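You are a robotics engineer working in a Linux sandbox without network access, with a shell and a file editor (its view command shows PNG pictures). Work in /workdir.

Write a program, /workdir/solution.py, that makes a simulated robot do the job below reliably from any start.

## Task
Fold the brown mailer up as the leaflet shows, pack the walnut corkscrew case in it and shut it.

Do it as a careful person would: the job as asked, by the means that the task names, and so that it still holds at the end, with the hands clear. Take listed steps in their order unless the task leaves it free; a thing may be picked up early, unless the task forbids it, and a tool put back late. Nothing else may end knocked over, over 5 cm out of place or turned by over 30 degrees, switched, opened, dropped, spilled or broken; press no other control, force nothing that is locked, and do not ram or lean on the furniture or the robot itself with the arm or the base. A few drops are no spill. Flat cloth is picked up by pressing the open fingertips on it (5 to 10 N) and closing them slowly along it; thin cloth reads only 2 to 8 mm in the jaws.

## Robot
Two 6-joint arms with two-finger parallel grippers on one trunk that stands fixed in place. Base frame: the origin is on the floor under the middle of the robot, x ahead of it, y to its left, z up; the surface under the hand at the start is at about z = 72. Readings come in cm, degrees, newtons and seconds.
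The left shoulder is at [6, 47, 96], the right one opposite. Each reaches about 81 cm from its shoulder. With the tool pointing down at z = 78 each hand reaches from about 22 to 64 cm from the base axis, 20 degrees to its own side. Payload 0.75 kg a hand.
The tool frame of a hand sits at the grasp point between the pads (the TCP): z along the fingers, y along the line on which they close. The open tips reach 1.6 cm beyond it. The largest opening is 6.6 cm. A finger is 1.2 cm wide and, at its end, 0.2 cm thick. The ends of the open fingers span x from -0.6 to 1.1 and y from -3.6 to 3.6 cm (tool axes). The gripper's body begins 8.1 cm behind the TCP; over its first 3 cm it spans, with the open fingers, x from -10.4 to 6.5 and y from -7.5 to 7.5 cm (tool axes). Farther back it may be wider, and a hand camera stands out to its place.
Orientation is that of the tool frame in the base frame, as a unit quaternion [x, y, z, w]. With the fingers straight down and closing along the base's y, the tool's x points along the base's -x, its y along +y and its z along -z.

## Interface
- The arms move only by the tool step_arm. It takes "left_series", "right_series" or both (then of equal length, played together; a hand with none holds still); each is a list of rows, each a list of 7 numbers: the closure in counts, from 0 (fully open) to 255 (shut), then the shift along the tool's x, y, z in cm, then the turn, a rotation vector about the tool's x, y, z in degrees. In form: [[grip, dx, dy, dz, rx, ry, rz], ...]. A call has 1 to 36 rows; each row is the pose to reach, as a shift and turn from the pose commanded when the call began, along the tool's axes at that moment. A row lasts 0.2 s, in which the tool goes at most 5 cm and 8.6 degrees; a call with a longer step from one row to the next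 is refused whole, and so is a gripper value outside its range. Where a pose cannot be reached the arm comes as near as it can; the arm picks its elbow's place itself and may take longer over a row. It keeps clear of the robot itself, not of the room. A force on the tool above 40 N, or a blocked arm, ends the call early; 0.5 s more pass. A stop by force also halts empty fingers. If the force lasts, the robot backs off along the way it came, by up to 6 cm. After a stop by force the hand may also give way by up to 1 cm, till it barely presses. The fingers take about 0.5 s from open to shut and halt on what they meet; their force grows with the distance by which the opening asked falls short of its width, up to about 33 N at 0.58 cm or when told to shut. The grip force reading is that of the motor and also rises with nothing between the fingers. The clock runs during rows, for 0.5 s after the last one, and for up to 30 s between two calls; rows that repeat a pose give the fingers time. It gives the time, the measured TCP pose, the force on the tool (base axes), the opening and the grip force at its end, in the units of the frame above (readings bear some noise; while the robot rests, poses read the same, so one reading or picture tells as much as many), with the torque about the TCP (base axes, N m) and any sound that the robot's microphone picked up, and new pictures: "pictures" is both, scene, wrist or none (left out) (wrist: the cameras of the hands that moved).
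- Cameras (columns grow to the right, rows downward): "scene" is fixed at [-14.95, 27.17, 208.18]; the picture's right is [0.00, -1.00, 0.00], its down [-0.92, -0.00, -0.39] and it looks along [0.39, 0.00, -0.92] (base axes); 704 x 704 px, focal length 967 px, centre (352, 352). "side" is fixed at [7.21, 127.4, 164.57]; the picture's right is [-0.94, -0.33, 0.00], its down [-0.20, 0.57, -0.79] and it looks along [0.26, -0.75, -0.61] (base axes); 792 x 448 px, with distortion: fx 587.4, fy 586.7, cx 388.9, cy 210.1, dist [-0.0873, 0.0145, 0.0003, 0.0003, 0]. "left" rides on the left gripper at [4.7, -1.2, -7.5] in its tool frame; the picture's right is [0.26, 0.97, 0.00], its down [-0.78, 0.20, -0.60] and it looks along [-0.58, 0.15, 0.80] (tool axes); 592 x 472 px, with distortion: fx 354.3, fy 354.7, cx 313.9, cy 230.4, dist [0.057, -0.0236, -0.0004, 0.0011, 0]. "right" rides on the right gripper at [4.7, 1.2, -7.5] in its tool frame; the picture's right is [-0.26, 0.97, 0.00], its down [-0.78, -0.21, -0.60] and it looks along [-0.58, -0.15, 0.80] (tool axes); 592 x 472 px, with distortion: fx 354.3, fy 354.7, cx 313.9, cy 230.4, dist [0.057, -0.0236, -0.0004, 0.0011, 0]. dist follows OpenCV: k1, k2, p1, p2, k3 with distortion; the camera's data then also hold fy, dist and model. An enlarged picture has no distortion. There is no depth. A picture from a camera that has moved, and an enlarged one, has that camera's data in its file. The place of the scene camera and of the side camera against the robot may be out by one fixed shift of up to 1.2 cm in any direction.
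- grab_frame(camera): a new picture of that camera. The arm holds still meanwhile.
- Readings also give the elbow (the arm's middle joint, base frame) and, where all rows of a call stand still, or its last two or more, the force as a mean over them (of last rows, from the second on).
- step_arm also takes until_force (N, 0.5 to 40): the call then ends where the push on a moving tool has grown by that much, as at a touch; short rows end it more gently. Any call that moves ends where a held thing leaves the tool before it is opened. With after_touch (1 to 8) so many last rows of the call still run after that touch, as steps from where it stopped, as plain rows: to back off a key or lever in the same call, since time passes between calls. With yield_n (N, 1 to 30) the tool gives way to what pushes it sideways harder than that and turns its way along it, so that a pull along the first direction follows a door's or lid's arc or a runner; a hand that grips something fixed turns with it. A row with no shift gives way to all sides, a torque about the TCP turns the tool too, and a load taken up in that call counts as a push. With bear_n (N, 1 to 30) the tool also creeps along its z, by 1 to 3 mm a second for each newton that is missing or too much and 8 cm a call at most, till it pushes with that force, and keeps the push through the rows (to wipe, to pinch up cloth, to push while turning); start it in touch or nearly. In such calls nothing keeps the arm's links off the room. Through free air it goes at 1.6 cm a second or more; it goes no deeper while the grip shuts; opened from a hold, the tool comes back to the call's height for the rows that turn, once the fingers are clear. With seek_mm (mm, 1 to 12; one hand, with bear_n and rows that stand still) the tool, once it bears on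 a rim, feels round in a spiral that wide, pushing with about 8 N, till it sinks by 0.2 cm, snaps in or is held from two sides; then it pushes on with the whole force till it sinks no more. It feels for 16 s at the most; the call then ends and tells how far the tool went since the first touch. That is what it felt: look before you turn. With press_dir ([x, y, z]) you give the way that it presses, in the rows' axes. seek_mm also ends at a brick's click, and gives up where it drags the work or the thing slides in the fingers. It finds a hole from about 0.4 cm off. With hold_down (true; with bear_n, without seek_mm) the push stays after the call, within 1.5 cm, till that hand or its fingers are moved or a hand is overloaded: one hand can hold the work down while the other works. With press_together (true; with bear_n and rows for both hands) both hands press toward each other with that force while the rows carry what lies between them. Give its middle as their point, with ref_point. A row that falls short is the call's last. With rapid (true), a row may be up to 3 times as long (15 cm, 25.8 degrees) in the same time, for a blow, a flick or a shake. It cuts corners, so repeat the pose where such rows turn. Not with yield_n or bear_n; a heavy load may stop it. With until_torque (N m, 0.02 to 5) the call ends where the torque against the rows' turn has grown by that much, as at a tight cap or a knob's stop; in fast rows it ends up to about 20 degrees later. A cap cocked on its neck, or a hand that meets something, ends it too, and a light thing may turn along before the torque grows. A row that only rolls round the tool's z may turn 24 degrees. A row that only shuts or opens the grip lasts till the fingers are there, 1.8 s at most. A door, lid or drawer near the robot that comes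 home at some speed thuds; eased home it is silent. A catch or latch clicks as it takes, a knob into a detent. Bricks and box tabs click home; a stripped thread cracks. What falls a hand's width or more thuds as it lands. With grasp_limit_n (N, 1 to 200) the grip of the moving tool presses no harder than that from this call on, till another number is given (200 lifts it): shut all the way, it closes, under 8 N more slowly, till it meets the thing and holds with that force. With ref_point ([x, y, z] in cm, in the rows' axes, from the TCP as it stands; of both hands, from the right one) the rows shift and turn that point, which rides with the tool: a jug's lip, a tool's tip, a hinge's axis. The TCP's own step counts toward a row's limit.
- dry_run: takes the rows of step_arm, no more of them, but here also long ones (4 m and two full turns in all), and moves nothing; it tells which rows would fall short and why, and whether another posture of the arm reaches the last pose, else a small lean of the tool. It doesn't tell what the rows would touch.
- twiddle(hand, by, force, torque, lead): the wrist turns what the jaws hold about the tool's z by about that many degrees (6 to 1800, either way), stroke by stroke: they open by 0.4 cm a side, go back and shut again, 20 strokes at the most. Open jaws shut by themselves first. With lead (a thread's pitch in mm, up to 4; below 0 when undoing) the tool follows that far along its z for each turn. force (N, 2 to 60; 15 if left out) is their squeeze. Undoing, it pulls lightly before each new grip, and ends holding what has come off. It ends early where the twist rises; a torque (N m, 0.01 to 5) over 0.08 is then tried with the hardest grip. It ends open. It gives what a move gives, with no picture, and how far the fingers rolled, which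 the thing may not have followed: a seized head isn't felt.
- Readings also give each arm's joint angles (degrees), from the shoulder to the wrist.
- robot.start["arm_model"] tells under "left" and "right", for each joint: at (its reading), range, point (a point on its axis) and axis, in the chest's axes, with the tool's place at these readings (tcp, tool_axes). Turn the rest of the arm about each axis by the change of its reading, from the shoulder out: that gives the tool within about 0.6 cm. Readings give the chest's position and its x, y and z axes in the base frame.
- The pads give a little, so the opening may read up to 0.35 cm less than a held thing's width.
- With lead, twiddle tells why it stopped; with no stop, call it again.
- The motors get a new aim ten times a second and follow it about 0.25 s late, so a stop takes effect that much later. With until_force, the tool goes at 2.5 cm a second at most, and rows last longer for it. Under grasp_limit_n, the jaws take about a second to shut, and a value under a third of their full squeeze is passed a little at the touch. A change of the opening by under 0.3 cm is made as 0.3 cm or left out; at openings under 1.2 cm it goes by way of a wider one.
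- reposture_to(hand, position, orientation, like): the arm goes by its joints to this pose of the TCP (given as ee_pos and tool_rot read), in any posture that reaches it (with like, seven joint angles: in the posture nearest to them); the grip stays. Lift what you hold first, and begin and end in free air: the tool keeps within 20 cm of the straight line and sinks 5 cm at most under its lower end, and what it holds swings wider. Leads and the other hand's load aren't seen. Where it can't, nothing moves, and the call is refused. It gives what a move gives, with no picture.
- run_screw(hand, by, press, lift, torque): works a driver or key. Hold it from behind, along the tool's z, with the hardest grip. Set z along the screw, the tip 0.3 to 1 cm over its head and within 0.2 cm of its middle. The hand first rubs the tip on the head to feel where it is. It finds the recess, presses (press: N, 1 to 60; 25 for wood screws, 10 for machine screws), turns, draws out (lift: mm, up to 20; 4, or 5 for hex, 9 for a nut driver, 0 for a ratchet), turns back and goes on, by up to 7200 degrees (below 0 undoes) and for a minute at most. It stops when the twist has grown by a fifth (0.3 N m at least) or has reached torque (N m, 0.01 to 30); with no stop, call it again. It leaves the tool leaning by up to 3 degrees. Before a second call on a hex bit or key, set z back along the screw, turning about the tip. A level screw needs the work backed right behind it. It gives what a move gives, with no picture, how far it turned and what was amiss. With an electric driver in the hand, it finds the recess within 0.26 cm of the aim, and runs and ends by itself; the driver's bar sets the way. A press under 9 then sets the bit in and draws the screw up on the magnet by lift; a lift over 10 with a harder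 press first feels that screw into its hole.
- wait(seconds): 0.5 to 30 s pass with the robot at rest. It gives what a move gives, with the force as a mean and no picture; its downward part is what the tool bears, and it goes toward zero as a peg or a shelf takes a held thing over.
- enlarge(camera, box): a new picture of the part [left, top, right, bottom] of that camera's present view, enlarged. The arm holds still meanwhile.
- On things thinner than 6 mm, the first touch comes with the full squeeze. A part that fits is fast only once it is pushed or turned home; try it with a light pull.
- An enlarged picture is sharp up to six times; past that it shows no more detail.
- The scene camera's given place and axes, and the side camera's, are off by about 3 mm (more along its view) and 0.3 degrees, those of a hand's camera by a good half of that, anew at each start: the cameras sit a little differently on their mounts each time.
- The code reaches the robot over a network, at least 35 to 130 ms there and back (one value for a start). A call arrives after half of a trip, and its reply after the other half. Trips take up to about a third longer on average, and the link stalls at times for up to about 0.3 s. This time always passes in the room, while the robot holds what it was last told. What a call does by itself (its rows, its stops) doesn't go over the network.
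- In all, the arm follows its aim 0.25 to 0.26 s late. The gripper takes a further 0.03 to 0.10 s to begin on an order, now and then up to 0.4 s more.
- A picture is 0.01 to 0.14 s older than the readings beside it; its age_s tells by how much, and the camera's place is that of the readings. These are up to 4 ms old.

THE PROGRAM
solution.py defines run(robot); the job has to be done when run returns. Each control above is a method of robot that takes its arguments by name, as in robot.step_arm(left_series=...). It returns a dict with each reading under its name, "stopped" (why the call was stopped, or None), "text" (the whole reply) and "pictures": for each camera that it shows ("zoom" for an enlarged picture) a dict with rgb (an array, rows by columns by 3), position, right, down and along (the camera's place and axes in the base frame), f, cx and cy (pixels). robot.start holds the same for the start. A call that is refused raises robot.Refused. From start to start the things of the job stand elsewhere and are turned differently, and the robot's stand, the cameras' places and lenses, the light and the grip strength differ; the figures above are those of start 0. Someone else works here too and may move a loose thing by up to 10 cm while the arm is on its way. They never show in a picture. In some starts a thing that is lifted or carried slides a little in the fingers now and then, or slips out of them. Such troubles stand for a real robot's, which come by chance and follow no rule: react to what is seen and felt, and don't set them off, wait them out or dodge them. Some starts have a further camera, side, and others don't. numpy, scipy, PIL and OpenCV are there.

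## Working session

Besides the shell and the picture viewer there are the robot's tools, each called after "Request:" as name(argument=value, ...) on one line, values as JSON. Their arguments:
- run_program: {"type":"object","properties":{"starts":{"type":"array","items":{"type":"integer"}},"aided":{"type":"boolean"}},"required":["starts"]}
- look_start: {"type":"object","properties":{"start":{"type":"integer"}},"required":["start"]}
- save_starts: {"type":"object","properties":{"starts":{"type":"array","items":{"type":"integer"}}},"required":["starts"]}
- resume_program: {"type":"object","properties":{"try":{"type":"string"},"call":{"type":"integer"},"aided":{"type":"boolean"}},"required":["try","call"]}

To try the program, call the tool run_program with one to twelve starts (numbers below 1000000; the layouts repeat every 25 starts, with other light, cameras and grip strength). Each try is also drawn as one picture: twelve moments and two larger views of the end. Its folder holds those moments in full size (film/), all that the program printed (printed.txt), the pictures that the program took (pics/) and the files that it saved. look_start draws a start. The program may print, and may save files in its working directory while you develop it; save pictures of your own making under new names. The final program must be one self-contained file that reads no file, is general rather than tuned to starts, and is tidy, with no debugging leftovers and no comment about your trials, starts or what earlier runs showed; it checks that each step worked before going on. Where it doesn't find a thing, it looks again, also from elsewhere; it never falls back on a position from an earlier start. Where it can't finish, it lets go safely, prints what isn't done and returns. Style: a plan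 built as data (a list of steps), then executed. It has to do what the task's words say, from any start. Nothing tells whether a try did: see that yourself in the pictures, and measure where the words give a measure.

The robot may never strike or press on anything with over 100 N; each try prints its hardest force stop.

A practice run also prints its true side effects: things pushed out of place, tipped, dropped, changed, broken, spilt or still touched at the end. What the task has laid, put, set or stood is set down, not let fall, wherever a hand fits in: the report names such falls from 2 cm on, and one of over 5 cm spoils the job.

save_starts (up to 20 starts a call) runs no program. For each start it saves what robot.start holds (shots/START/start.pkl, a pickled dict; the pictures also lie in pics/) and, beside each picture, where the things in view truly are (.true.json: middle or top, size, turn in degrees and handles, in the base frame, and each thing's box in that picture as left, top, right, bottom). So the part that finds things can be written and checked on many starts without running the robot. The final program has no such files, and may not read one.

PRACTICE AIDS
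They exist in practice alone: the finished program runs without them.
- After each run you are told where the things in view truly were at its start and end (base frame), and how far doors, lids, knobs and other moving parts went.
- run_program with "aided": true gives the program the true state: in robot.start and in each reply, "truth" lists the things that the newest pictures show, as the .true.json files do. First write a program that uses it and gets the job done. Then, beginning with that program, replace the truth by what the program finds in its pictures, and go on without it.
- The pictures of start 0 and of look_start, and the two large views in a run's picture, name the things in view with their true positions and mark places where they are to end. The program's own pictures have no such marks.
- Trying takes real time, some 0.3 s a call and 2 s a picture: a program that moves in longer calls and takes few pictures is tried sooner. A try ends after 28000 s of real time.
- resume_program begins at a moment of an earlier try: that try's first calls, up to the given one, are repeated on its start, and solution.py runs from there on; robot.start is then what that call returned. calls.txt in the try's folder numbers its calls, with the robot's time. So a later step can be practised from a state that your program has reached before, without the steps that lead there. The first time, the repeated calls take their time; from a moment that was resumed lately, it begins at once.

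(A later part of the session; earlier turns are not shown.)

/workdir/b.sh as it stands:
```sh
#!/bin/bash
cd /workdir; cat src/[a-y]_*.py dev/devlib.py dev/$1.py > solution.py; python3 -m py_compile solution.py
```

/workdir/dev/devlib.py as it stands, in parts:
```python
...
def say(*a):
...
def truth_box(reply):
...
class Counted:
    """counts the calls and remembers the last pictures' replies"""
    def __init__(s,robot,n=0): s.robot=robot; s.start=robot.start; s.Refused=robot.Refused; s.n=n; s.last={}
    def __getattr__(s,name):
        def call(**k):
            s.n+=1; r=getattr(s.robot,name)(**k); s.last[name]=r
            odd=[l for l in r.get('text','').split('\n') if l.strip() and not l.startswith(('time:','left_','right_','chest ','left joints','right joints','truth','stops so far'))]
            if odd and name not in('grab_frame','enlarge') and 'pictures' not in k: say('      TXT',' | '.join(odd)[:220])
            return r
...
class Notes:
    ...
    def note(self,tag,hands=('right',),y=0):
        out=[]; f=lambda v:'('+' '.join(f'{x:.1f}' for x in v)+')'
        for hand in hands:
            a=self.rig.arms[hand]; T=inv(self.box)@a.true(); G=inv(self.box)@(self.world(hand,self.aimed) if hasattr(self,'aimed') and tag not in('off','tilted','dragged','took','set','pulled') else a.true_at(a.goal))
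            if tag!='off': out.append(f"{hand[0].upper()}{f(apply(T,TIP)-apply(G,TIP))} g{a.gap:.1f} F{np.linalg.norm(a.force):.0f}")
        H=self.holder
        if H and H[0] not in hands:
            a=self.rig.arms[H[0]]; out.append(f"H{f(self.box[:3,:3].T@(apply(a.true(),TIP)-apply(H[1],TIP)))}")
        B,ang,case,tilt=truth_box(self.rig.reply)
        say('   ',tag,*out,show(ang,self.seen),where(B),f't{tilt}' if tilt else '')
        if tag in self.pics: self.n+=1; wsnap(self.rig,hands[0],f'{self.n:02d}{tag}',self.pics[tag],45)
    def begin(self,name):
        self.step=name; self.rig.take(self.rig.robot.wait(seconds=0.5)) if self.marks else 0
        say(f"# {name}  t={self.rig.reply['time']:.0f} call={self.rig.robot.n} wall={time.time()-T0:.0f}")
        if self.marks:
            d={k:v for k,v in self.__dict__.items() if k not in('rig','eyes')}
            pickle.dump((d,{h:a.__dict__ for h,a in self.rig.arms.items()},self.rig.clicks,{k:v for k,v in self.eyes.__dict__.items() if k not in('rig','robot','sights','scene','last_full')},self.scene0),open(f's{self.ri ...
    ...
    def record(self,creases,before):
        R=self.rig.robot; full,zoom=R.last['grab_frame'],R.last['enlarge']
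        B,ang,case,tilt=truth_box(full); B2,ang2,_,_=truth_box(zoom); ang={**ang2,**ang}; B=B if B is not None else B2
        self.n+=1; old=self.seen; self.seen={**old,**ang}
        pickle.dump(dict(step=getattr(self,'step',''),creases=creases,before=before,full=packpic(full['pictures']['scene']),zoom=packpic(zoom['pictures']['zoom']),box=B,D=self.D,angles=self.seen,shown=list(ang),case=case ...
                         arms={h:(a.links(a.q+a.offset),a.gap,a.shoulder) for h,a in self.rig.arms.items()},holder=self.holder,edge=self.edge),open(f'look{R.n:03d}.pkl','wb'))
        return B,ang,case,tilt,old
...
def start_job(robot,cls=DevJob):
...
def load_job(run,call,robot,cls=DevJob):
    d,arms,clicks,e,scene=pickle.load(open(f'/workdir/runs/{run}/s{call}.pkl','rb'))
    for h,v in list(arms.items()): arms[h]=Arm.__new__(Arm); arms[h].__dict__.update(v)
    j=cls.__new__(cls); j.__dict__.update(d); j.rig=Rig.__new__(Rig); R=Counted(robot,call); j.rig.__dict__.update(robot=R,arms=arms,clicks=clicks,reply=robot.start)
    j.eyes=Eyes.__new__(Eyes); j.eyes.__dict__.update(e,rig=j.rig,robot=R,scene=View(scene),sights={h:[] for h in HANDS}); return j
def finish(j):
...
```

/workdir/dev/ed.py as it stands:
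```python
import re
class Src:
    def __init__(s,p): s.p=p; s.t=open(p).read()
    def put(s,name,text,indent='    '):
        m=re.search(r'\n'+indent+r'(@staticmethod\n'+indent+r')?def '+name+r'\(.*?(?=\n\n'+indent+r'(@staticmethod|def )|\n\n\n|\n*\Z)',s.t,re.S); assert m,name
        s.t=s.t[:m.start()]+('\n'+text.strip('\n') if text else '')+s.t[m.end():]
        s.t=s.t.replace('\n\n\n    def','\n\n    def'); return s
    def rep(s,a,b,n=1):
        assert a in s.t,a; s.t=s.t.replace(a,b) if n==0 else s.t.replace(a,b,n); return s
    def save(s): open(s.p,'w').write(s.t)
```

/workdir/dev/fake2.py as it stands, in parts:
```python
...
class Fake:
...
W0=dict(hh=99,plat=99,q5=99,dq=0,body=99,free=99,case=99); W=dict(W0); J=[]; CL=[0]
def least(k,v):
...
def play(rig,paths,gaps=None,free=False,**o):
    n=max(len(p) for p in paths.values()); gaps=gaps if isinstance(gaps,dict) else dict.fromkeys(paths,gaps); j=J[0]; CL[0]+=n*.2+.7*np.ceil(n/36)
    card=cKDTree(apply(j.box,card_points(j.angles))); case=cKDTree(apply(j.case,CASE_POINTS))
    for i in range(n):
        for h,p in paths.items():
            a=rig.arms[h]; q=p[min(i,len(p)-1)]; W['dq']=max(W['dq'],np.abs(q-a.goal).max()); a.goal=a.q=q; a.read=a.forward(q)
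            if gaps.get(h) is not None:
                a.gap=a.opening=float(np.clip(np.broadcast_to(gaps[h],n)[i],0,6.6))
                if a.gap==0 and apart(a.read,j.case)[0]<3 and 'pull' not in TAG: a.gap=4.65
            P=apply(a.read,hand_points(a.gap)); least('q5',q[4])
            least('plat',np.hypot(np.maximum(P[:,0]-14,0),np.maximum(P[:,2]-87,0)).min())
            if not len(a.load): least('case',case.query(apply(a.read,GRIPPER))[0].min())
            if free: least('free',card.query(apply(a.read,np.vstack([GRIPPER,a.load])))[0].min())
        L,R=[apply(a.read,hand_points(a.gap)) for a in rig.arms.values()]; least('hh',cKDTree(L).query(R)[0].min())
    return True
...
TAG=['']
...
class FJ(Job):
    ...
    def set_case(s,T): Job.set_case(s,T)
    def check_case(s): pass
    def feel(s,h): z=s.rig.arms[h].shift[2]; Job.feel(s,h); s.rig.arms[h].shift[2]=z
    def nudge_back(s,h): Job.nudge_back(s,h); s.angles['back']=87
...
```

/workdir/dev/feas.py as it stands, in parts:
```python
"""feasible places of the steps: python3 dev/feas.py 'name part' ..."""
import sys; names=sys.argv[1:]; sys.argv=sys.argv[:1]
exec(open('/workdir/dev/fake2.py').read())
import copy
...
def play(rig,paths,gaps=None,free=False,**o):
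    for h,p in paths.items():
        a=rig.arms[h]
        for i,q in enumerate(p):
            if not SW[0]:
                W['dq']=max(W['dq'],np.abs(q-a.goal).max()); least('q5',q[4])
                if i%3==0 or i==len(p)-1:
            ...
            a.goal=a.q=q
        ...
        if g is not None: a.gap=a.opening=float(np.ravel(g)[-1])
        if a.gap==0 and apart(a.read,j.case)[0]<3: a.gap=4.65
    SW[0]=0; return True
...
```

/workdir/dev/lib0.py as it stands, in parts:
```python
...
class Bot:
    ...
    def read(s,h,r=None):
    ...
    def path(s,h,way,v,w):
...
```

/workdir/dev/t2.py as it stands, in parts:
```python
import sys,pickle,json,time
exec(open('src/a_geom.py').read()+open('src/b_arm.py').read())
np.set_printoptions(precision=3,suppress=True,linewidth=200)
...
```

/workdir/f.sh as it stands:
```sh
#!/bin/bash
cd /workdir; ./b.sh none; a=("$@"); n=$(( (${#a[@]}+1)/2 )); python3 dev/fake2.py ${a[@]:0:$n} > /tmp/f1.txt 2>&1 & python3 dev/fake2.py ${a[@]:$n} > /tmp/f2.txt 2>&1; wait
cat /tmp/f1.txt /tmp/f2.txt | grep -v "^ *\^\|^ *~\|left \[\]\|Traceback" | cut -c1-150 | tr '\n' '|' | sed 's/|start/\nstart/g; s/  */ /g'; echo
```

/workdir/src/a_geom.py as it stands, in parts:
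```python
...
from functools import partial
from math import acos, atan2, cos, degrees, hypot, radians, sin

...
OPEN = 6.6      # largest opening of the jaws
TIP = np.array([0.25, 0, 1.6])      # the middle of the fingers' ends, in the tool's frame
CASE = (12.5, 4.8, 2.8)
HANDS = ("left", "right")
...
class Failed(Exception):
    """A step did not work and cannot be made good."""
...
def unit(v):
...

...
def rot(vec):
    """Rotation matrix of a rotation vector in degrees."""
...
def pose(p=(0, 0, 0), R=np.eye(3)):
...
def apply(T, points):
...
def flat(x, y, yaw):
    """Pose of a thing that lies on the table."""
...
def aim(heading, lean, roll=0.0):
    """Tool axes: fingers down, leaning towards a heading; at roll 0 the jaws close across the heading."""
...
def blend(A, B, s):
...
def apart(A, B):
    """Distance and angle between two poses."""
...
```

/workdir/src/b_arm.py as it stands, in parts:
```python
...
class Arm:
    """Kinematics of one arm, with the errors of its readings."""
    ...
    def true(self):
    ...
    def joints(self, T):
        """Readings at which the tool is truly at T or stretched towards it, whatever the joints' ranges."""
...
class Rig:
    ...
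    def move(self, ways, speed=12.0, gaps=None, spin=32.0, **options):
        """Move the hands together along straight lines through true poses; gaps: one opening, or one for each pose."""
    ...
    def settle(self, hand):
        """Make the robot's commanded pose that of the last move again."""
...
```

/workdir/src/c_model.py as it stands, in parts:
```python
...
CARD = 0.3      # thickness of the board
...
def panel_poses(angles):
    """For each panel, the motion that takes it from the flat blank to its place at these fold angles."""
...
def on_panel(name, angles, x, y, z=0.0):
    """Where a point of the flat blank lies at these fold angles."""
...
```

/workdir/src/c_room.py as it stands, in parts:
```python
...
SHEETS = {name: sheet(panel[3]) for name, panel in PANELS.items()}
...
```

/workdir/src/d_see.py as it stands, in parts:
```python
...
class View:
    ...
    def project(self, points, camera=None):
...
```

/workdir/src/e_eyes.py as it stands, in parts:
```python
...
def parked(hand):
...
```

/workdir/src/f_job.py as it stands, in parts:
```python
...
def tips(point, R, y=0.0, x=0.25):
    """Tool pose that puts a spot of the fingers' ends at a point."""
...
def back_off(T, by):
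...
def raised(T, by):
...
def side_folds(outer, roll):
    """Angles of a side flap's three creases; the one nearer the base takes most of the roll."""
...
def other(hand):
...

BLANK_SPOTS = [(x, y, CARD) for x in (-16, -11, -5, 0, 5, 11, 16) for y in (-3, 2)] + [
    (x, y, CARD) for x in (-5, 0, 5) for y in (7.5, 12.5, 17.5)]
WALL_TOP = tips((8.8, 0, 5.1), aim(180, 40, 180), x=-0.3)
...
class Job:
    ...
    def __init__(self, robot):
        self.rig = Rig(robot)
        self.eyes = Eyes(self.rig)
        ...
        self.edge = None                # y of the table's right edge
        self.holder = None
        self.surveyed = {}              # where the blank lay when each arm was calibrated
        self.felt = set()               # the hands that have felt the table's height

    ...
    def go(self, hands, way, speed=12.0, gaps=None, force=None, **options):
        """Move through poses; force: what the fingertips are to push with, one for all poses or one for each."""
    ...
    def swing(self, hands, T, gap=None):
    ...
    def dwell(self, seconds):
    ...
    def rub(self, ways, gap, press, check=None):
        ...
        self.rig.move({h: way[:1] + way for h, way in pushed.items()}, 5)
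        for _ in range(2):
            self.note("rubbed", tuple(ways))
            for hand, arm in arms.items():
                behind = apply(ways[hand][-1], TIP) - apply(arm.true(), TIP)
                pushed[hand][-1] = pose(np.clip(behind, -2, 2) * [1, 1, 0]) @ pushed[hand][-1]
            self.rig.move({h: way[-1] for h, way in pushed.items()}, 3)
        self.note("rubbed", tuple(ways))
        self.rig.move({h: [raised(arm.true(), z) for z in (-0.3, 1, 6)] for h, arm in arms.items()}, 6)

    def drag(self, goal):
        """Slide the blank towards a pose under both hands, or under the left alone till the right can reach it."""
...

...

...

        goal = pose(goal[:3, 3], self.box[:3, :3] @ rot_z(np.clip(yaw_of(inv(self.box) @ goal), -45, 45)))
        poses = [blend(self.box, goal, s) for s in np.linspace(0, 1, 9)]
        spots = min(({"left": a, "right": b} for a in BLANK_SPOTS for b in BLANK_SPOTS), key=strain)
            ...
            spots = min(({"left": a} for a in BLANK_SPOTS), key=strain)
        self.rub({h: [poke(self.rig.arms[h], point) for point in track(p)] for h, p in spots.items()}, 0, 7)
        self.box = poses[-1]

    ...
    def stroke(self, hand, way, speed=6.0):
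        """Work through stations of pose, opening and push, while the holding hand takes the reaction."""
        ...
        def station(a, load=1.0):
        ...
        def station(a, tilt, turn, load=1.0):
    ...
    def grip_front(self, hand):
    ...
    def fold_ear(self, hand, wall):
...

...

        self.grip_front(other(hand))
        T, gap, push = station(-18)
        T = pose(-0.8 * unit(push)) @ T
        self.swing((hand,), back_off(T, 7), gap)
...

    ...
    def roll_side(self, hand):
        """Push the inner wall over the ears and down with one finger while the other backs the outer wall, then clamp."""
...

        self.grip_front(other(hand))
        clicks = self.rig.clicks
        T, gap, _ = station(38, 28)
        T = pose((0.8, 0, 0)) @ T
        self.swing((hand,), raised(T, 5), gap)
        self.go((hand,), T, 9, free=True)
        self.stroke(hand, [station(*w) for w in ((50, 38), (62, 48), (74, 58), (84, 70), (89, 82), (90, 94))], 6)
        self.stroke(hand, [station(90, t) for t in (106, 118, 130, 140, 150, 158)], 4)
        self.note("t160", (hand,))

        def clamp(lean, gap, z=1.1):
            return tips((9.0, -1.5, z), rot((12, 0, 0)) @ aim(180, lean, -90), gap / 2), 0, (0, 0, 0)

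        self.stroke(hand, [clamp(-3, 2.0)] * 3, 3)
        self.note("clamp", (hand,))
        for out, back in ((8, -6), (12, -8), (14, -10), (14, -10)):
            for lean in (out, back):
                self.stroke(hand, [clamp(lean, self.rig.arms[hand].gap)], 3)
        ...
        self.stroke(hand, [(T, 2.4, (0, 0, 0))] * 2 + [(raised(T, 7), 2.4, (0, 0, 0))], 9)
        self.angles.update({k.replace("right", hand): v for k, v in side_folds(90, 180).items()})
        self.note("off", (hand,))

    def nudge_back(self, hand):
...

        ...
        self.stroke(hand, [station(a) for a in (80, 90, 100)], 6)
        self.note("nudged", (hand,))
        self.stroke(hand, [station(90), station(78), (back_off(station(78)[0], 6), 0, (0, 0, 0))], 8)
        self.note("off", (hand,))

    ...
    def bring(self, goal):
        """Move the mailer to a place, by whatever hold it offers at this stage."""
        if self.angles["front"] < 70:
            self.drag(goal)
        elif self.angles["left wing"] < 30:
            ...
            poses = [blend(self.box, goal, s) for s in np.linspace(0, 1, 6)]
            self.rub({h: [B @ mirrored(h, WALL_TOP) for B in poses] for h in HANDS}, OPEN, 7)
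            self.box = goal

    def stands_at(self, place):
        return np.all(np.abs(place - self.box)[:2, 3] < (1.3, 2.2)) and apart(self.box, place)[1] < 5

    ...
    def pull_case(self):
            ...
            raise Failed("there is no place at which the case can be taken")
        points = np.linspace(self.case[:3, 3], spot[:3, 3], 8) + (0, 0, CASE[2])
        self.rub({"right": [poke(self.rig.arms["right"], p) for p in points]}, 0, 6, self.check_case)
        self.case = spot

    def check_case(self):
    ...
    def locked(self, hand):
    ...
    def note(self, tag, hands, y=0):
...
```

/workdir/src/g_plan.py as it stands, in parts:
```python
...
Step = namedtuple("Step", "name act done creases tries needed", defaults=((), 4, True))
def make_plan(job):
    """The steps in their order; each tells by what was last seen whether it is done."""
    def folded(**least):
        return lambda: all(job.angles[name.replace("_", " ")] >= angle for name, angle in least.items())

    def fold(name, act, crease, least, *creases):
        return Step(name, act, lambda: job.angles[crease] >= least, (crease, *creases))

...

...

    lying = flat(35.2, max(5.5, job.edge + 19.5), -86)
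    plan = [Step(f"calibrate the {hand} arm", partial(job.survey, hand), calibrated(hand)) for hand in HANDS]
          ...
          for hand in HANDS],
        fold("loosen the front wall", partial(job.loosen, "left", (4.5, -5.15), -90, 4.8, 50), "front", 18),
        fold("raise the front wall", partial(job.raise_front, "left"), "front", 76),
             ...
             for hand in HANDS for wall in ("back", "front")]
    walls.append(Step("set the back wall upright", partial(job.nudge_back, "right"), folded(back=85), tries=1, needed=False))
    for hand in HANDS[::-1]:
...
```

```bash
cd /workdir && cat > /tmp/e.py <<'EOF'
import sys; sys.path.insert(0,'dev')
from ed import Src
s=Src('src/f_job.py')
s.rep('''BLANK_SPOTS = [(x, y, CARD) for x in (-16, -11, -5, 0, 5, 11, 16) for y in (-3, 2)] + [
    (x, y, CARD) for x in (-5, 0, 5) for y in (7.5, 12.5, 17.5)]''','''BLANK_SPOTS = [(s * x, y, CARD) for s in (-1, 1)
               for x, y in ((11, 0), (5, 0), (0, 0), (3, -4), (4, 7.5), (0, 12.5), (5, 15), (0, 18))]
PINCHES = [(2.5, 11), (1.6, 12), (3.4, 12), (2.5, 13), (0.8, 12), (4.2, 12)]    # tilt and push, to be tried in turn''')
s.rep("for h, p in spots.items()}, 0, 7)","for h, p in spots.items()}, 0, 13)")
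s.rep("for h in HANDS}, OPEN, 7)","for h in HANDS}, OPEN, 11)")
s.rep("0, 6, self.check_case)","0, 12, self.check_case)")
s.rep("points = np.linspace(self.case[:3, 3], spot[:3, 3], 8) + (0, 0, CASE[2])","""along = unit(spot[:3, 3] - self.case[:3, 3])
        points = np.linspace(self.case[:3, 3] - along, spot[:3, 3], 8) + (0, 0, CASE[2])""")
s.rep("poses = [blend(self.box, goal, s) for s in np.linspace(0, 1, 9)]","poses = [blend(self.box, goal, s) for s in np.linspace(0, 1.1, 9)]      # the fingers slip a little")
s.rep("self.box = poses[-1]","self.box = poses[-2]")
s.rep("for _ in range(2):\n            self.note(\"rubbed\", tuple(ways))\n            for hand, arm in arms.items():\n                behind = apply(ways[hand][-1], TIP) - apply(arm.true(), TIP)\n                pushed[hand][-1] = pose(np.clip(behind, -2, 2) * [1, 1, 0]) @ pushed[hand][-1]\n            self.rig.move({h: way[-1] for h, way in pushed.items()}, 3)\n        self.note(\"rubbed\", tuple(ways))\n","")
s.rep("                self.rig.move({h: [raised(arm.true(), z)","        self.rig.move({h: [raised(arm.true(), z)")
s.put('loosen','''
    def loosen(self, hand):
        """Pinch the flat front wall between its crease and its far edge and tilt the hand, so that it stays a little raised."""
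        def pinned(angle, gap, inside=0.0):
            return tips((4.5, inside - 5.15, CARD), aim(90, -angle, 90), gap / 2 + 0.2)

        hands, arm, (low, force) = (hand,), self.rig.arms[hand], next(self.pinches)
        T, press = pinned(-low, 6.2, 0.75), (0, 0, -force)
        self.swing(hands, raised(T, 7), 6.2)
        self.go(hands, raised(T, 0.5), 9, free=True)
        self.go(hands, T, 3, force=(0, 0, -5))
        self.go(hands, [pinned(-low, 4.45)] * 5, 3, 0, force=press, grasp_limit_n=20)
        self.note("pinched", hands)
        for angles in ((3, 8), (16, 24, 33, 41, 50)):
            if arm.gap < 4.1:
                raise Failed("the fingers slipped off the wall")
            self.go(hands, [pinned(a, 4.45) for a in angles], 6, force=(0, 0, -10))
        self.note("tilted", hands)
        self.dwell(5)
        self.go(hands, pinned(35, 4.45), 6, force=(0, 0, -5))
        self.go(hands, [raised(pinned(30, 4.45), 0.5)] + [raised(pinned(27, 5.45, 0.3), 0.6)] * 2, 3, [0, 5.45, 5.45],
                grasp_limit_n=200)
        self.go(hands, [raised(pinned(20, 5.45, 0.3), 2), raised(pinned(5, 5.45), 7)], 9, free=True)
        self.angles["front"] = 22
        self.note("off", hands)
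''')
s.rep('''        self.felt = set() ''','''        self.pinches = cycle(PINCHES)
        self.nudged = False             # whether the back wall has been set upright since it was last strained
        self.slack = 1.0                # share of the usual tolerance for the mailer's place
        self.felt = set() ''')
s.rep('''        self.note("nudged", (hand,))
''','''        self.note("nudged", (hand,))
        self.nudged = True
''')
s.rep('''        self.grip_front(other(hand))
        T, gap, push = station(-18)''','''        self.grip_front(other(hand))
        self.nudged = False
        T, gap, push = station(-18)''')
s.rep('''        clicks = self.rig.clicks
        T, gap, _ = station(38, 28)
        T = pose((0.8, 0, 0)) @ T
        self.swing((hand,), raised(T, 5), gap)
        self.go((hand,), T, 9, free=True)
        self.stroke(hand, [station(*w) for w in ((50, 38), (62, 48), (74, 58), (84, 70), (89, 82), (90, 94))], 6)
        self.stroke(hand, [station(90, t) for t in (106, 118, 130, 140, 150, 158)], 4)
        self.note("t160", (hand,))

        def clamp(lean, gap, z=1.1):
            return tips((9.0, -1.5, z), rot((12, 0, 0)) @ aim(180, lean, -90), gap / 2), 0, (0, 0, 0)

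''','''        clicks = self.rig.clicks
        if self.angles[hand + " top"] + self.angles[hand + " inner"] < 72:
            T, gap, _ = station(38, 28)
            T = pose((0.8, 0, 0)) @ T
            self.swing((hand,), raised(T, 5), gap)
            way = [station(*w) for w in ((50, 38), (62, 48), (74, 58), (84, 70), (89, 82), (90, 94), (90, 106))]
        else:
            T = backing(25, 58, OPEN)[0]
            self.swing((hand,), back_off(T, 6), OPEN)
            way = [backing(*w) for w in ((45, 58, OPEN), (68, 58, OPEN), (90, 50, 6), (90, 34, 4.6), (90, 16, 4))]
        self.go((hand,), T, 9, free=True)
        self.stroke(hand, way, 6)
        self.note("t106", (hand,))
        self.stroke(hand, [station(90, t) for t in (118, 130, 140, 150, 158)], 4)
        self.note("t160", (hand,))
''')
s.rep('''        self.grip_front(other(hand))
        clicks = self''','''        def backing(a, lean, gap):
            """With the flap curled already, the outer finger stands the wall up while the inner one passes over it."""
            push = np.interp(a, [45, 90], [0, 4]) * panel_poses({"right outer": a})["right outer"][:3, 2]
            point = on_panel("right outer", {"right outer": a}, 12.9, -1.5)
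            return tips(point, rot((12, 0, 0)) @ aim(180, lean, -90), gap / 2), gap, push

        def clamp(lean, gap):
            return tips((9.0, -1.5, 1.1), rot((12, 0, 0)) @ aim(180, lean, -90), gap / 2), 0, (0, 0, 0)

        self.grip_front(other(hand))
        clicks = self''')
s.rep('''        self.angles.update({k.replace("right", hand): v for k, v in side_folds(90, 180).items()})''','''        self.angles.update({k.replace("right", hand): v for k, v in side_folds(90, 180).items()})
        self.nudged &= self.rig.clicks > clicks or self.locked(other(hand))''')
s.rep('''        if self.angles["front"] < 70:
            self.drag(goal)''','''        self.slack = 1.0
        if self.angles["front"] < 70:
            self.drag(goal)''')
s.rep('''        return np.all(np.abs(place - self.box)[:2, 3] < (1.3, 2.2)) and apart(self.box, place)[1] < 5''','''        return np.all(np.r_[np.abs(place - self.box)[:2, 3], apart(self.box, place)[1]] / (1.2, 2.2, 5) < self.slack)''')
s.rep('''        self.holder = None
        with suppress''','''        self.holder, self.slack = None, 0.6
        with suppress''')
s.save()
s=Src('src/a_geom.py'); s.rep("from math","from itertools import cycle\nfrom math").save()
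s=Src('src/g_plan.py')
s.rep('partial(job.loosen, "left", (4.5, -5.15), -90, 4.8, 50), "front", 18),','partial(job.loosen, "left"), "front", 16, tries=8),')
s.rep('''    def fold(name, act, crease, least, *creases):
        return Step(name, act, lambda: job.angles[crease] >= least, (crease, *creases))''','''    def fold(name, act, crease, least, *creases, tries=4):
        return Step(name, act, lambda: job.angles[crease] >= least, (crease, *creases), tries)''')
s.rep('''    def folded(**least):
        return lambda: all(job.angles[name.replace("_", " ")] >= angle for name, angle in least.items())

''','')
s.rep('folded(back=85), tries=1, needed=False))','lambda: job.nudged, ("back", "lid"), needed=False))')
s.rep('flat(35.2, max','flat(35.6, max')
s.save()
s=Src('dev/devlib.py')
s.rep("s.n+=1; r=getattr(s.robot,name)(**k); s.last[name]=r","s.n+=1; r=getattr(s.robot,name)(**k); s.last[name]=r; s.hist=getattr(s,'_h',[])\n            s.hist.append(truth_box(r)[1]); del s.hist[:-6]")
s.rep("s.n=n; s.last={}","s.n=n; s.last={}; s._h=[]")
s.rep("B,ang,case,tilt=truth_box(full); B2,ang2,_,_=truth_box(zoom); ang={**ang2,**ang}; B=B if B is not None else B2",
"""B,ang,case,tilt=truth_box(full); B2,ang2,case2,_=truth_box(zoom); ang={**ang2,**ang}; B=B if B is not None else B2; case=case or case2
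        for part in creases+('back','front'):
            if part not in ang and B is not None:
                P=apply(B@panel_poses(self.angles)[part],SHEETS[part]); uv=self.eyes.scene.project(P.mean(0)[None],self.eyes.camera)[0]
                ang={**truth_box(R.enlarge(camera='scene',box=[int(v) for v in np.clip(np.r_[uv-25,uv+25],0,703)]))[1],**ang}
        for a in R._h[::-1]: ang={**a,**ang}""")
s.rep("d={k:v for k,v in self.__dict__.items() if k not in('rig','eyes')}","d={k:v for k,v in self.__dict__.items() if k not in('rig','eyes','pinches')}")
s.rep("j=cls.__new__(cls); j.__dict__.update(d);","j=cls.__new__(cls); j.__dict__.update(dict(pinches=cycle(PINCHES),nudged=False,slack=1.0)); j.__dict__.update(d);")
s.rep("tag not in('off','tilted',","tag not in('off','rubbed','tilted',")
s.save()
s=Src('dev/fake2.py'); s.rep("def check_case(s): pass","def check_case(s): pass\n    def dwell(s,t): CL[0]+=t").rep("if a.gap==0 and apart(a.read,j.case)[0]<3 and 'pull' not in TAG: a.gap=4.65","if a.gap==0 and (apart(a.read,j.case)[0]<3 and 'pull' not in TAG or 'loosen' in TAG[0]): a.gap=4.65").save()
s=Src('dev/feas.py'); s.rep("if a.gap==0 and apart(a.read,j.case)[0]<3: a.gap=4.65","if a.gap==0: a.gap=4.65").save()
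EOF
python3 /tmp/e.py; sed -n '/def rub/,/def drag/p' src/f_job.py; ./b.sh none; python3 dev/feas.py loosen 'raise the front' 'lift the lid' 'raise the back' 2>&1 | tail -5
cat > /tmp/t.py <<'EOF'
import sys; sys.argv=['x']
exec(open('/workdir/dev/fake2.py').read())
f=Fake(); f.start=pickle.load(open('/workdir/shots/2/start.pkl','rb'))
for hand in HANDS:
  for box in (flat(38,2.5,-89),flat(39.2,4.7,-84),flat(36.8,0.3,-94),flat(39.2,0.3,-94),flat(36.8,4.7,-84)):
    j=FJ(f); J[:]=[j]; j.box=box; j.case=flat(60,-19,0); j.edge=-25; PL=[j.box]; j.rig.swing({h:parked(h) for h in HANDS}); TAG[:]=[hand]
    j.angles.update({'front':88,'back':88,'lid':8,**{f'{h} {w} ear':92 for h in HANDS for w in('front','back')},hand+' outer':45,hand+' top':45,hand+' inner':65})
    W.update(W0); j.roll_side(hand); print(hand,{k:round(v,1) for k,v in W.items()})
EOF
python3 /tmp/t.py
```

```text
    def rub(self, ways, gap, press, check=None):
        """Set the fingertips on a thing and slide it over the table."""
        arms, pushed = {h: self.rig.arms[h] for h in ways}, {}
        for hand, way in ways.items():
            self.travel(hand, raised(way[0], 5), gap)
            steps = np.diff([apply(T, TIP) for T in way[:1] + way], axis=0)
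            pushes = press * (0.5 * steps / (np.linalg.norm(steps, axis=1)[:, None] + 0.1) - [0, 0, 1])
            pushed[hand] = [arms[hand].loaded(T, F) for T, F in zip(way, pushes)]
        if check:
            check()
        self.rig.move({h: raised(way[0], 0.7) for h, way in ways.items()}, 9, free=True)
        self.rig.move({h: way[:1] + way for h, way in pushed.items()}, 5)
        self.rig.move({h: [raised(arm.true(), z) for z in (-0.3, 1, 6)] for h, arm in arms.items()}, 6)

    def drag(self, goal):
##03  ###1  ####  | ###1  ####  ####  | #pp#  pppp  pppp   loosen the front wall 34.5 4.5 -88
####  1###  2###  | ####  ####  pppp  | ####  pppp  pppp   raise the front wall 34.5 4.5 -88
1148  0#02  ####  | ##14  ###0  ####  | pppp  ####  ####   lift the lid 34.5 4.5 -88
3589  ##03  ####  | #247  ####  ####  | ##13  ####  ####   raise the back wall 34.5 4.5 -88
left {'hh': np.float64(2.7), 'plat': np.float64(7.1), 'q5': np.float64(13.6), 'dq': np.float64(324.0), 'body': 99, 'free': np.float64(1.9), 'case': np.float64(15.0)}
left {'hh': np.float64(2.6), 'plat': np.float64(6.0), 'q5': np.float64(11.0), 'dq': np.float64(318.2), 'body': 99, 'free': np.float64(1.9), 'case': np.float64(13.9)}
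left {'hh': np.float64(2.7), 'plat': np.float64(6.9), 'q5': np.float64(16.4), 'dq': np.float64(328.8), 'body': 99, 'free': np.float64(1.9), 'case': np.float64(16.5)}
left {'hh': np.float64(2.7), 'plat': np.float64(9.3), 'q5': np.float64(18.8), 'dq': np.float64(330.9), 'body': 99, 'free': np.float64(1.9), 'case': np.float64(14.3)}
left {'hh': np.float64(2.6), 'plat': np.float64(3.6), 'q5': np.float64(8.7), 'dq': np.float64(309.5), 'body': 99, 'free': np.float64(1.9), 'case': np.float64(15.9)}
right {'hh': np.float64(2.7), 'plat': np.float64(7.6), 'q5': np.float64(16.1), 'dq': np.float64(328.6), 'body': 99, 'free': np.float64(1.9), 'case': np.float64(12.6)}
right {'hh': np.float64(2.7), 'plat': np.float64(9.4), 'q5': np.float64(21.8), 'dq': np.float64(337.6), 'body': 99, 'free': np.float64(1.9), 'case': np.float64(10.3)}
right {'hh': np.float64(2.7), 'plat': np.float64(4.5), 'q5': np.float64(10.9), 'dq': np.float64(312.2), 'body': 99, 'free': np.float64(1.9), 'case': np.float64(15.4)}
right {'hh': np.float64(2.6), 'plat': np.float64(6.9), 'q5': np.float64(13.2), 'dq': np.float64(320.9), 'body': 99, 'free': np.float64(1.9), 'case': np.float64(13.1)}
right {'hh': np.float64(2.7), 'plat': np.float64(7.1), 'q5': np.float64(19.3), 'dq': np.float64(334.2), 'body': 99, 'free': np.float64(1.9), 'case': np.float64(12.5)}
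```

```bash
cd /workdir && cat > /tmp/t.py <<'EOF'
import sys; sys.argv=['x']
exec(open('/workdir/dev/fake2.py').read())
np.set_printoptions(precision=0,suppress=True)
f=Fake(); f.start=pickle.load(open('/workdir/shots/2/start.pkl','rb')); a=Arm('right',f.start); B=flat(38,2.5,-89)
for roll in (-90,90):
  for tx in (12,0,-10):
    print(roll,tx,*[a.joints(B@tips((9+lean/20,-1.5,3.5),rot((tx,0,0))@aim(180,lean,roll),2))[3:] for lean in (2,16,26,34,45,58)])
EOF
python3 /tmp/t.py
```

```text
-90 12 [ -12.   47. -115.] [   1.   27. -130.] [  32.   16. -163.] [ 77.  16. 150.] [109.  28. 114.] [118.  46.  99.]
-90 0 [   1.   58. -128.] [  16.   40. -143.] [  36.   32. -164.] [ 58.  29. 173.] [ 86.  34. 143.] [104.  47. 121.]
-90 -10 [  10.   69. -134.] [  23.   53. -147.] [  38.   45. -162.] [  53.   41. -178.] [ 74.  42. 159.] [ 94.  51. 136.]
90 12 [-13.  42.  63.] [ 5. 22. 43.] [48. 14. -3.] [ 90.  18. -48.] [112.  31. -74.] [117.  49. -85.]
90 0 [ 2. 53. 49.] [19. 36. 30.] [42. 30.  6.] [ 65.  29. -19.] [ 90.  36. -47.] [105.  50. -65.]
90 -10 [10. 64. 42.] [25. 49. 27.] [41. 42. 10.] [57. 40. -7.] [ 78.  43. -30.] [ 96.  53. -50.]
```

```bash
cd /workdir && cat > /tmp/e.py <<'EOF'
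import sys; sys.path.insert(0,'dev')
from ed import Src
s=Src('src/f_job.py')
s.rep("backing(25, 58, OPEN)[0]","backing(25, 22, OPEN)[0]").rep("((45, 58, OPEN), (68, 58, OPEN), (90, 50, 6), (90, 34, 4.6), (90, 16, 4))","((45, 22, OPEN), (68, 22, OPEN), (90, 24, OPEN), (90, 24, 4.6), (90, 12, 4))")
s.rep("self.swing((hand,), back_off(T, 6), OPEN)\n            way","self.swing((hand,), back_off(T, 8), OPEN)\n            way")
s.save()
EOF
python3 /tmp/e.py; ./b.sh none
cat > /tmp/t.py <<'EOF'
import sys; sys.argv=['x']
exec(open('/workdir/dev/fake2.py').read())
f=Fake(); f.start=pickle.load(open('/workdir/shots/2/start.pkl','rb'))
for hand in HANDS:
  for box in (flat(38,2.5,-89),flat(39.2,4.7,-84),flat(36.8,0.3,-94),flat(39.2,0.3,-94),flat(36.8,4.7,-84)):
    j=FJ(f); J[:]=[j]; j.box=box; j.case=flat(60,-19,0); j.edge=-25; PL=[j.box]; j.rig.swing({h:parked(h) for h in HANDS}); TAG[:]=[hand]
    j.angles.update({'front':88,'back':88,'lid':8,**{f'{h} {w} ear':92 for h in HANDS for w in('front','back')},hand+' outer':45,hand+' top':45,hand+' inner':65})
    W.update(W0); j.roll_side(hand); print(hand[0],*[f'{k}={v:.0f}' for k,v in W.items() if k in('hh','plat','q5','dq')],end=' | ')
EOF
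python3 /tmp/t.py; echo; ./f.sh 1 3 6 9 10 13 17 22
cat > dev/all.py <<'EOF'
class SkipNudge(DevJob):
    skip=1
    def nudge_back(s,h):
        if s.skip: s.skip=0; s.nudged=True; say('    skipped')
        else: Job.nudge_back(s,h)
def run(robot):
    j=start_job(robot,SkipNudge if os.getcwd().endswith('start13') else DevJob); j.rig.settle('left'); finish(j)
EOF
./b.sh all
```

```text
l hh=3 plat=7 q5=12 dq=22 | l hh=3 plat=7 q5=10 dq=23 | l hh=3 plat=7 q5=15 dq=20 | l hh=3 plat=9 q5=18 dq=18 | l hh=3 plat=4 q5=7 dq=25 | r hh=3 plat=8 q5=17 dq=15 | r hh=3 plat=9 q5=22 dq=14 | r hh=3 plat=5 q5=12 dq=16 | r hh=3 plat=7 q5=14 dq=15 | r hh=3 plat=7 q5=20 dq=15 | 
start 1 [ 45. -15.] 155 -22.75
start 3 [ 51. -14.] -172 -28.75
start 6 [57. -0.] -151 -13.0| pull
start 9 [ 44. -14.] -29 -21.75
start 10 [ 61. -13.] -160 -33.5| 52s set the mailer square for the front and back walls plat=3.0
start 13 [ 56. -11.] 104 -23.5| pull
start 17 [50. 2.] 177 -13.5| pull
start 22 [ 43. -14.] 23 -26.5|
```

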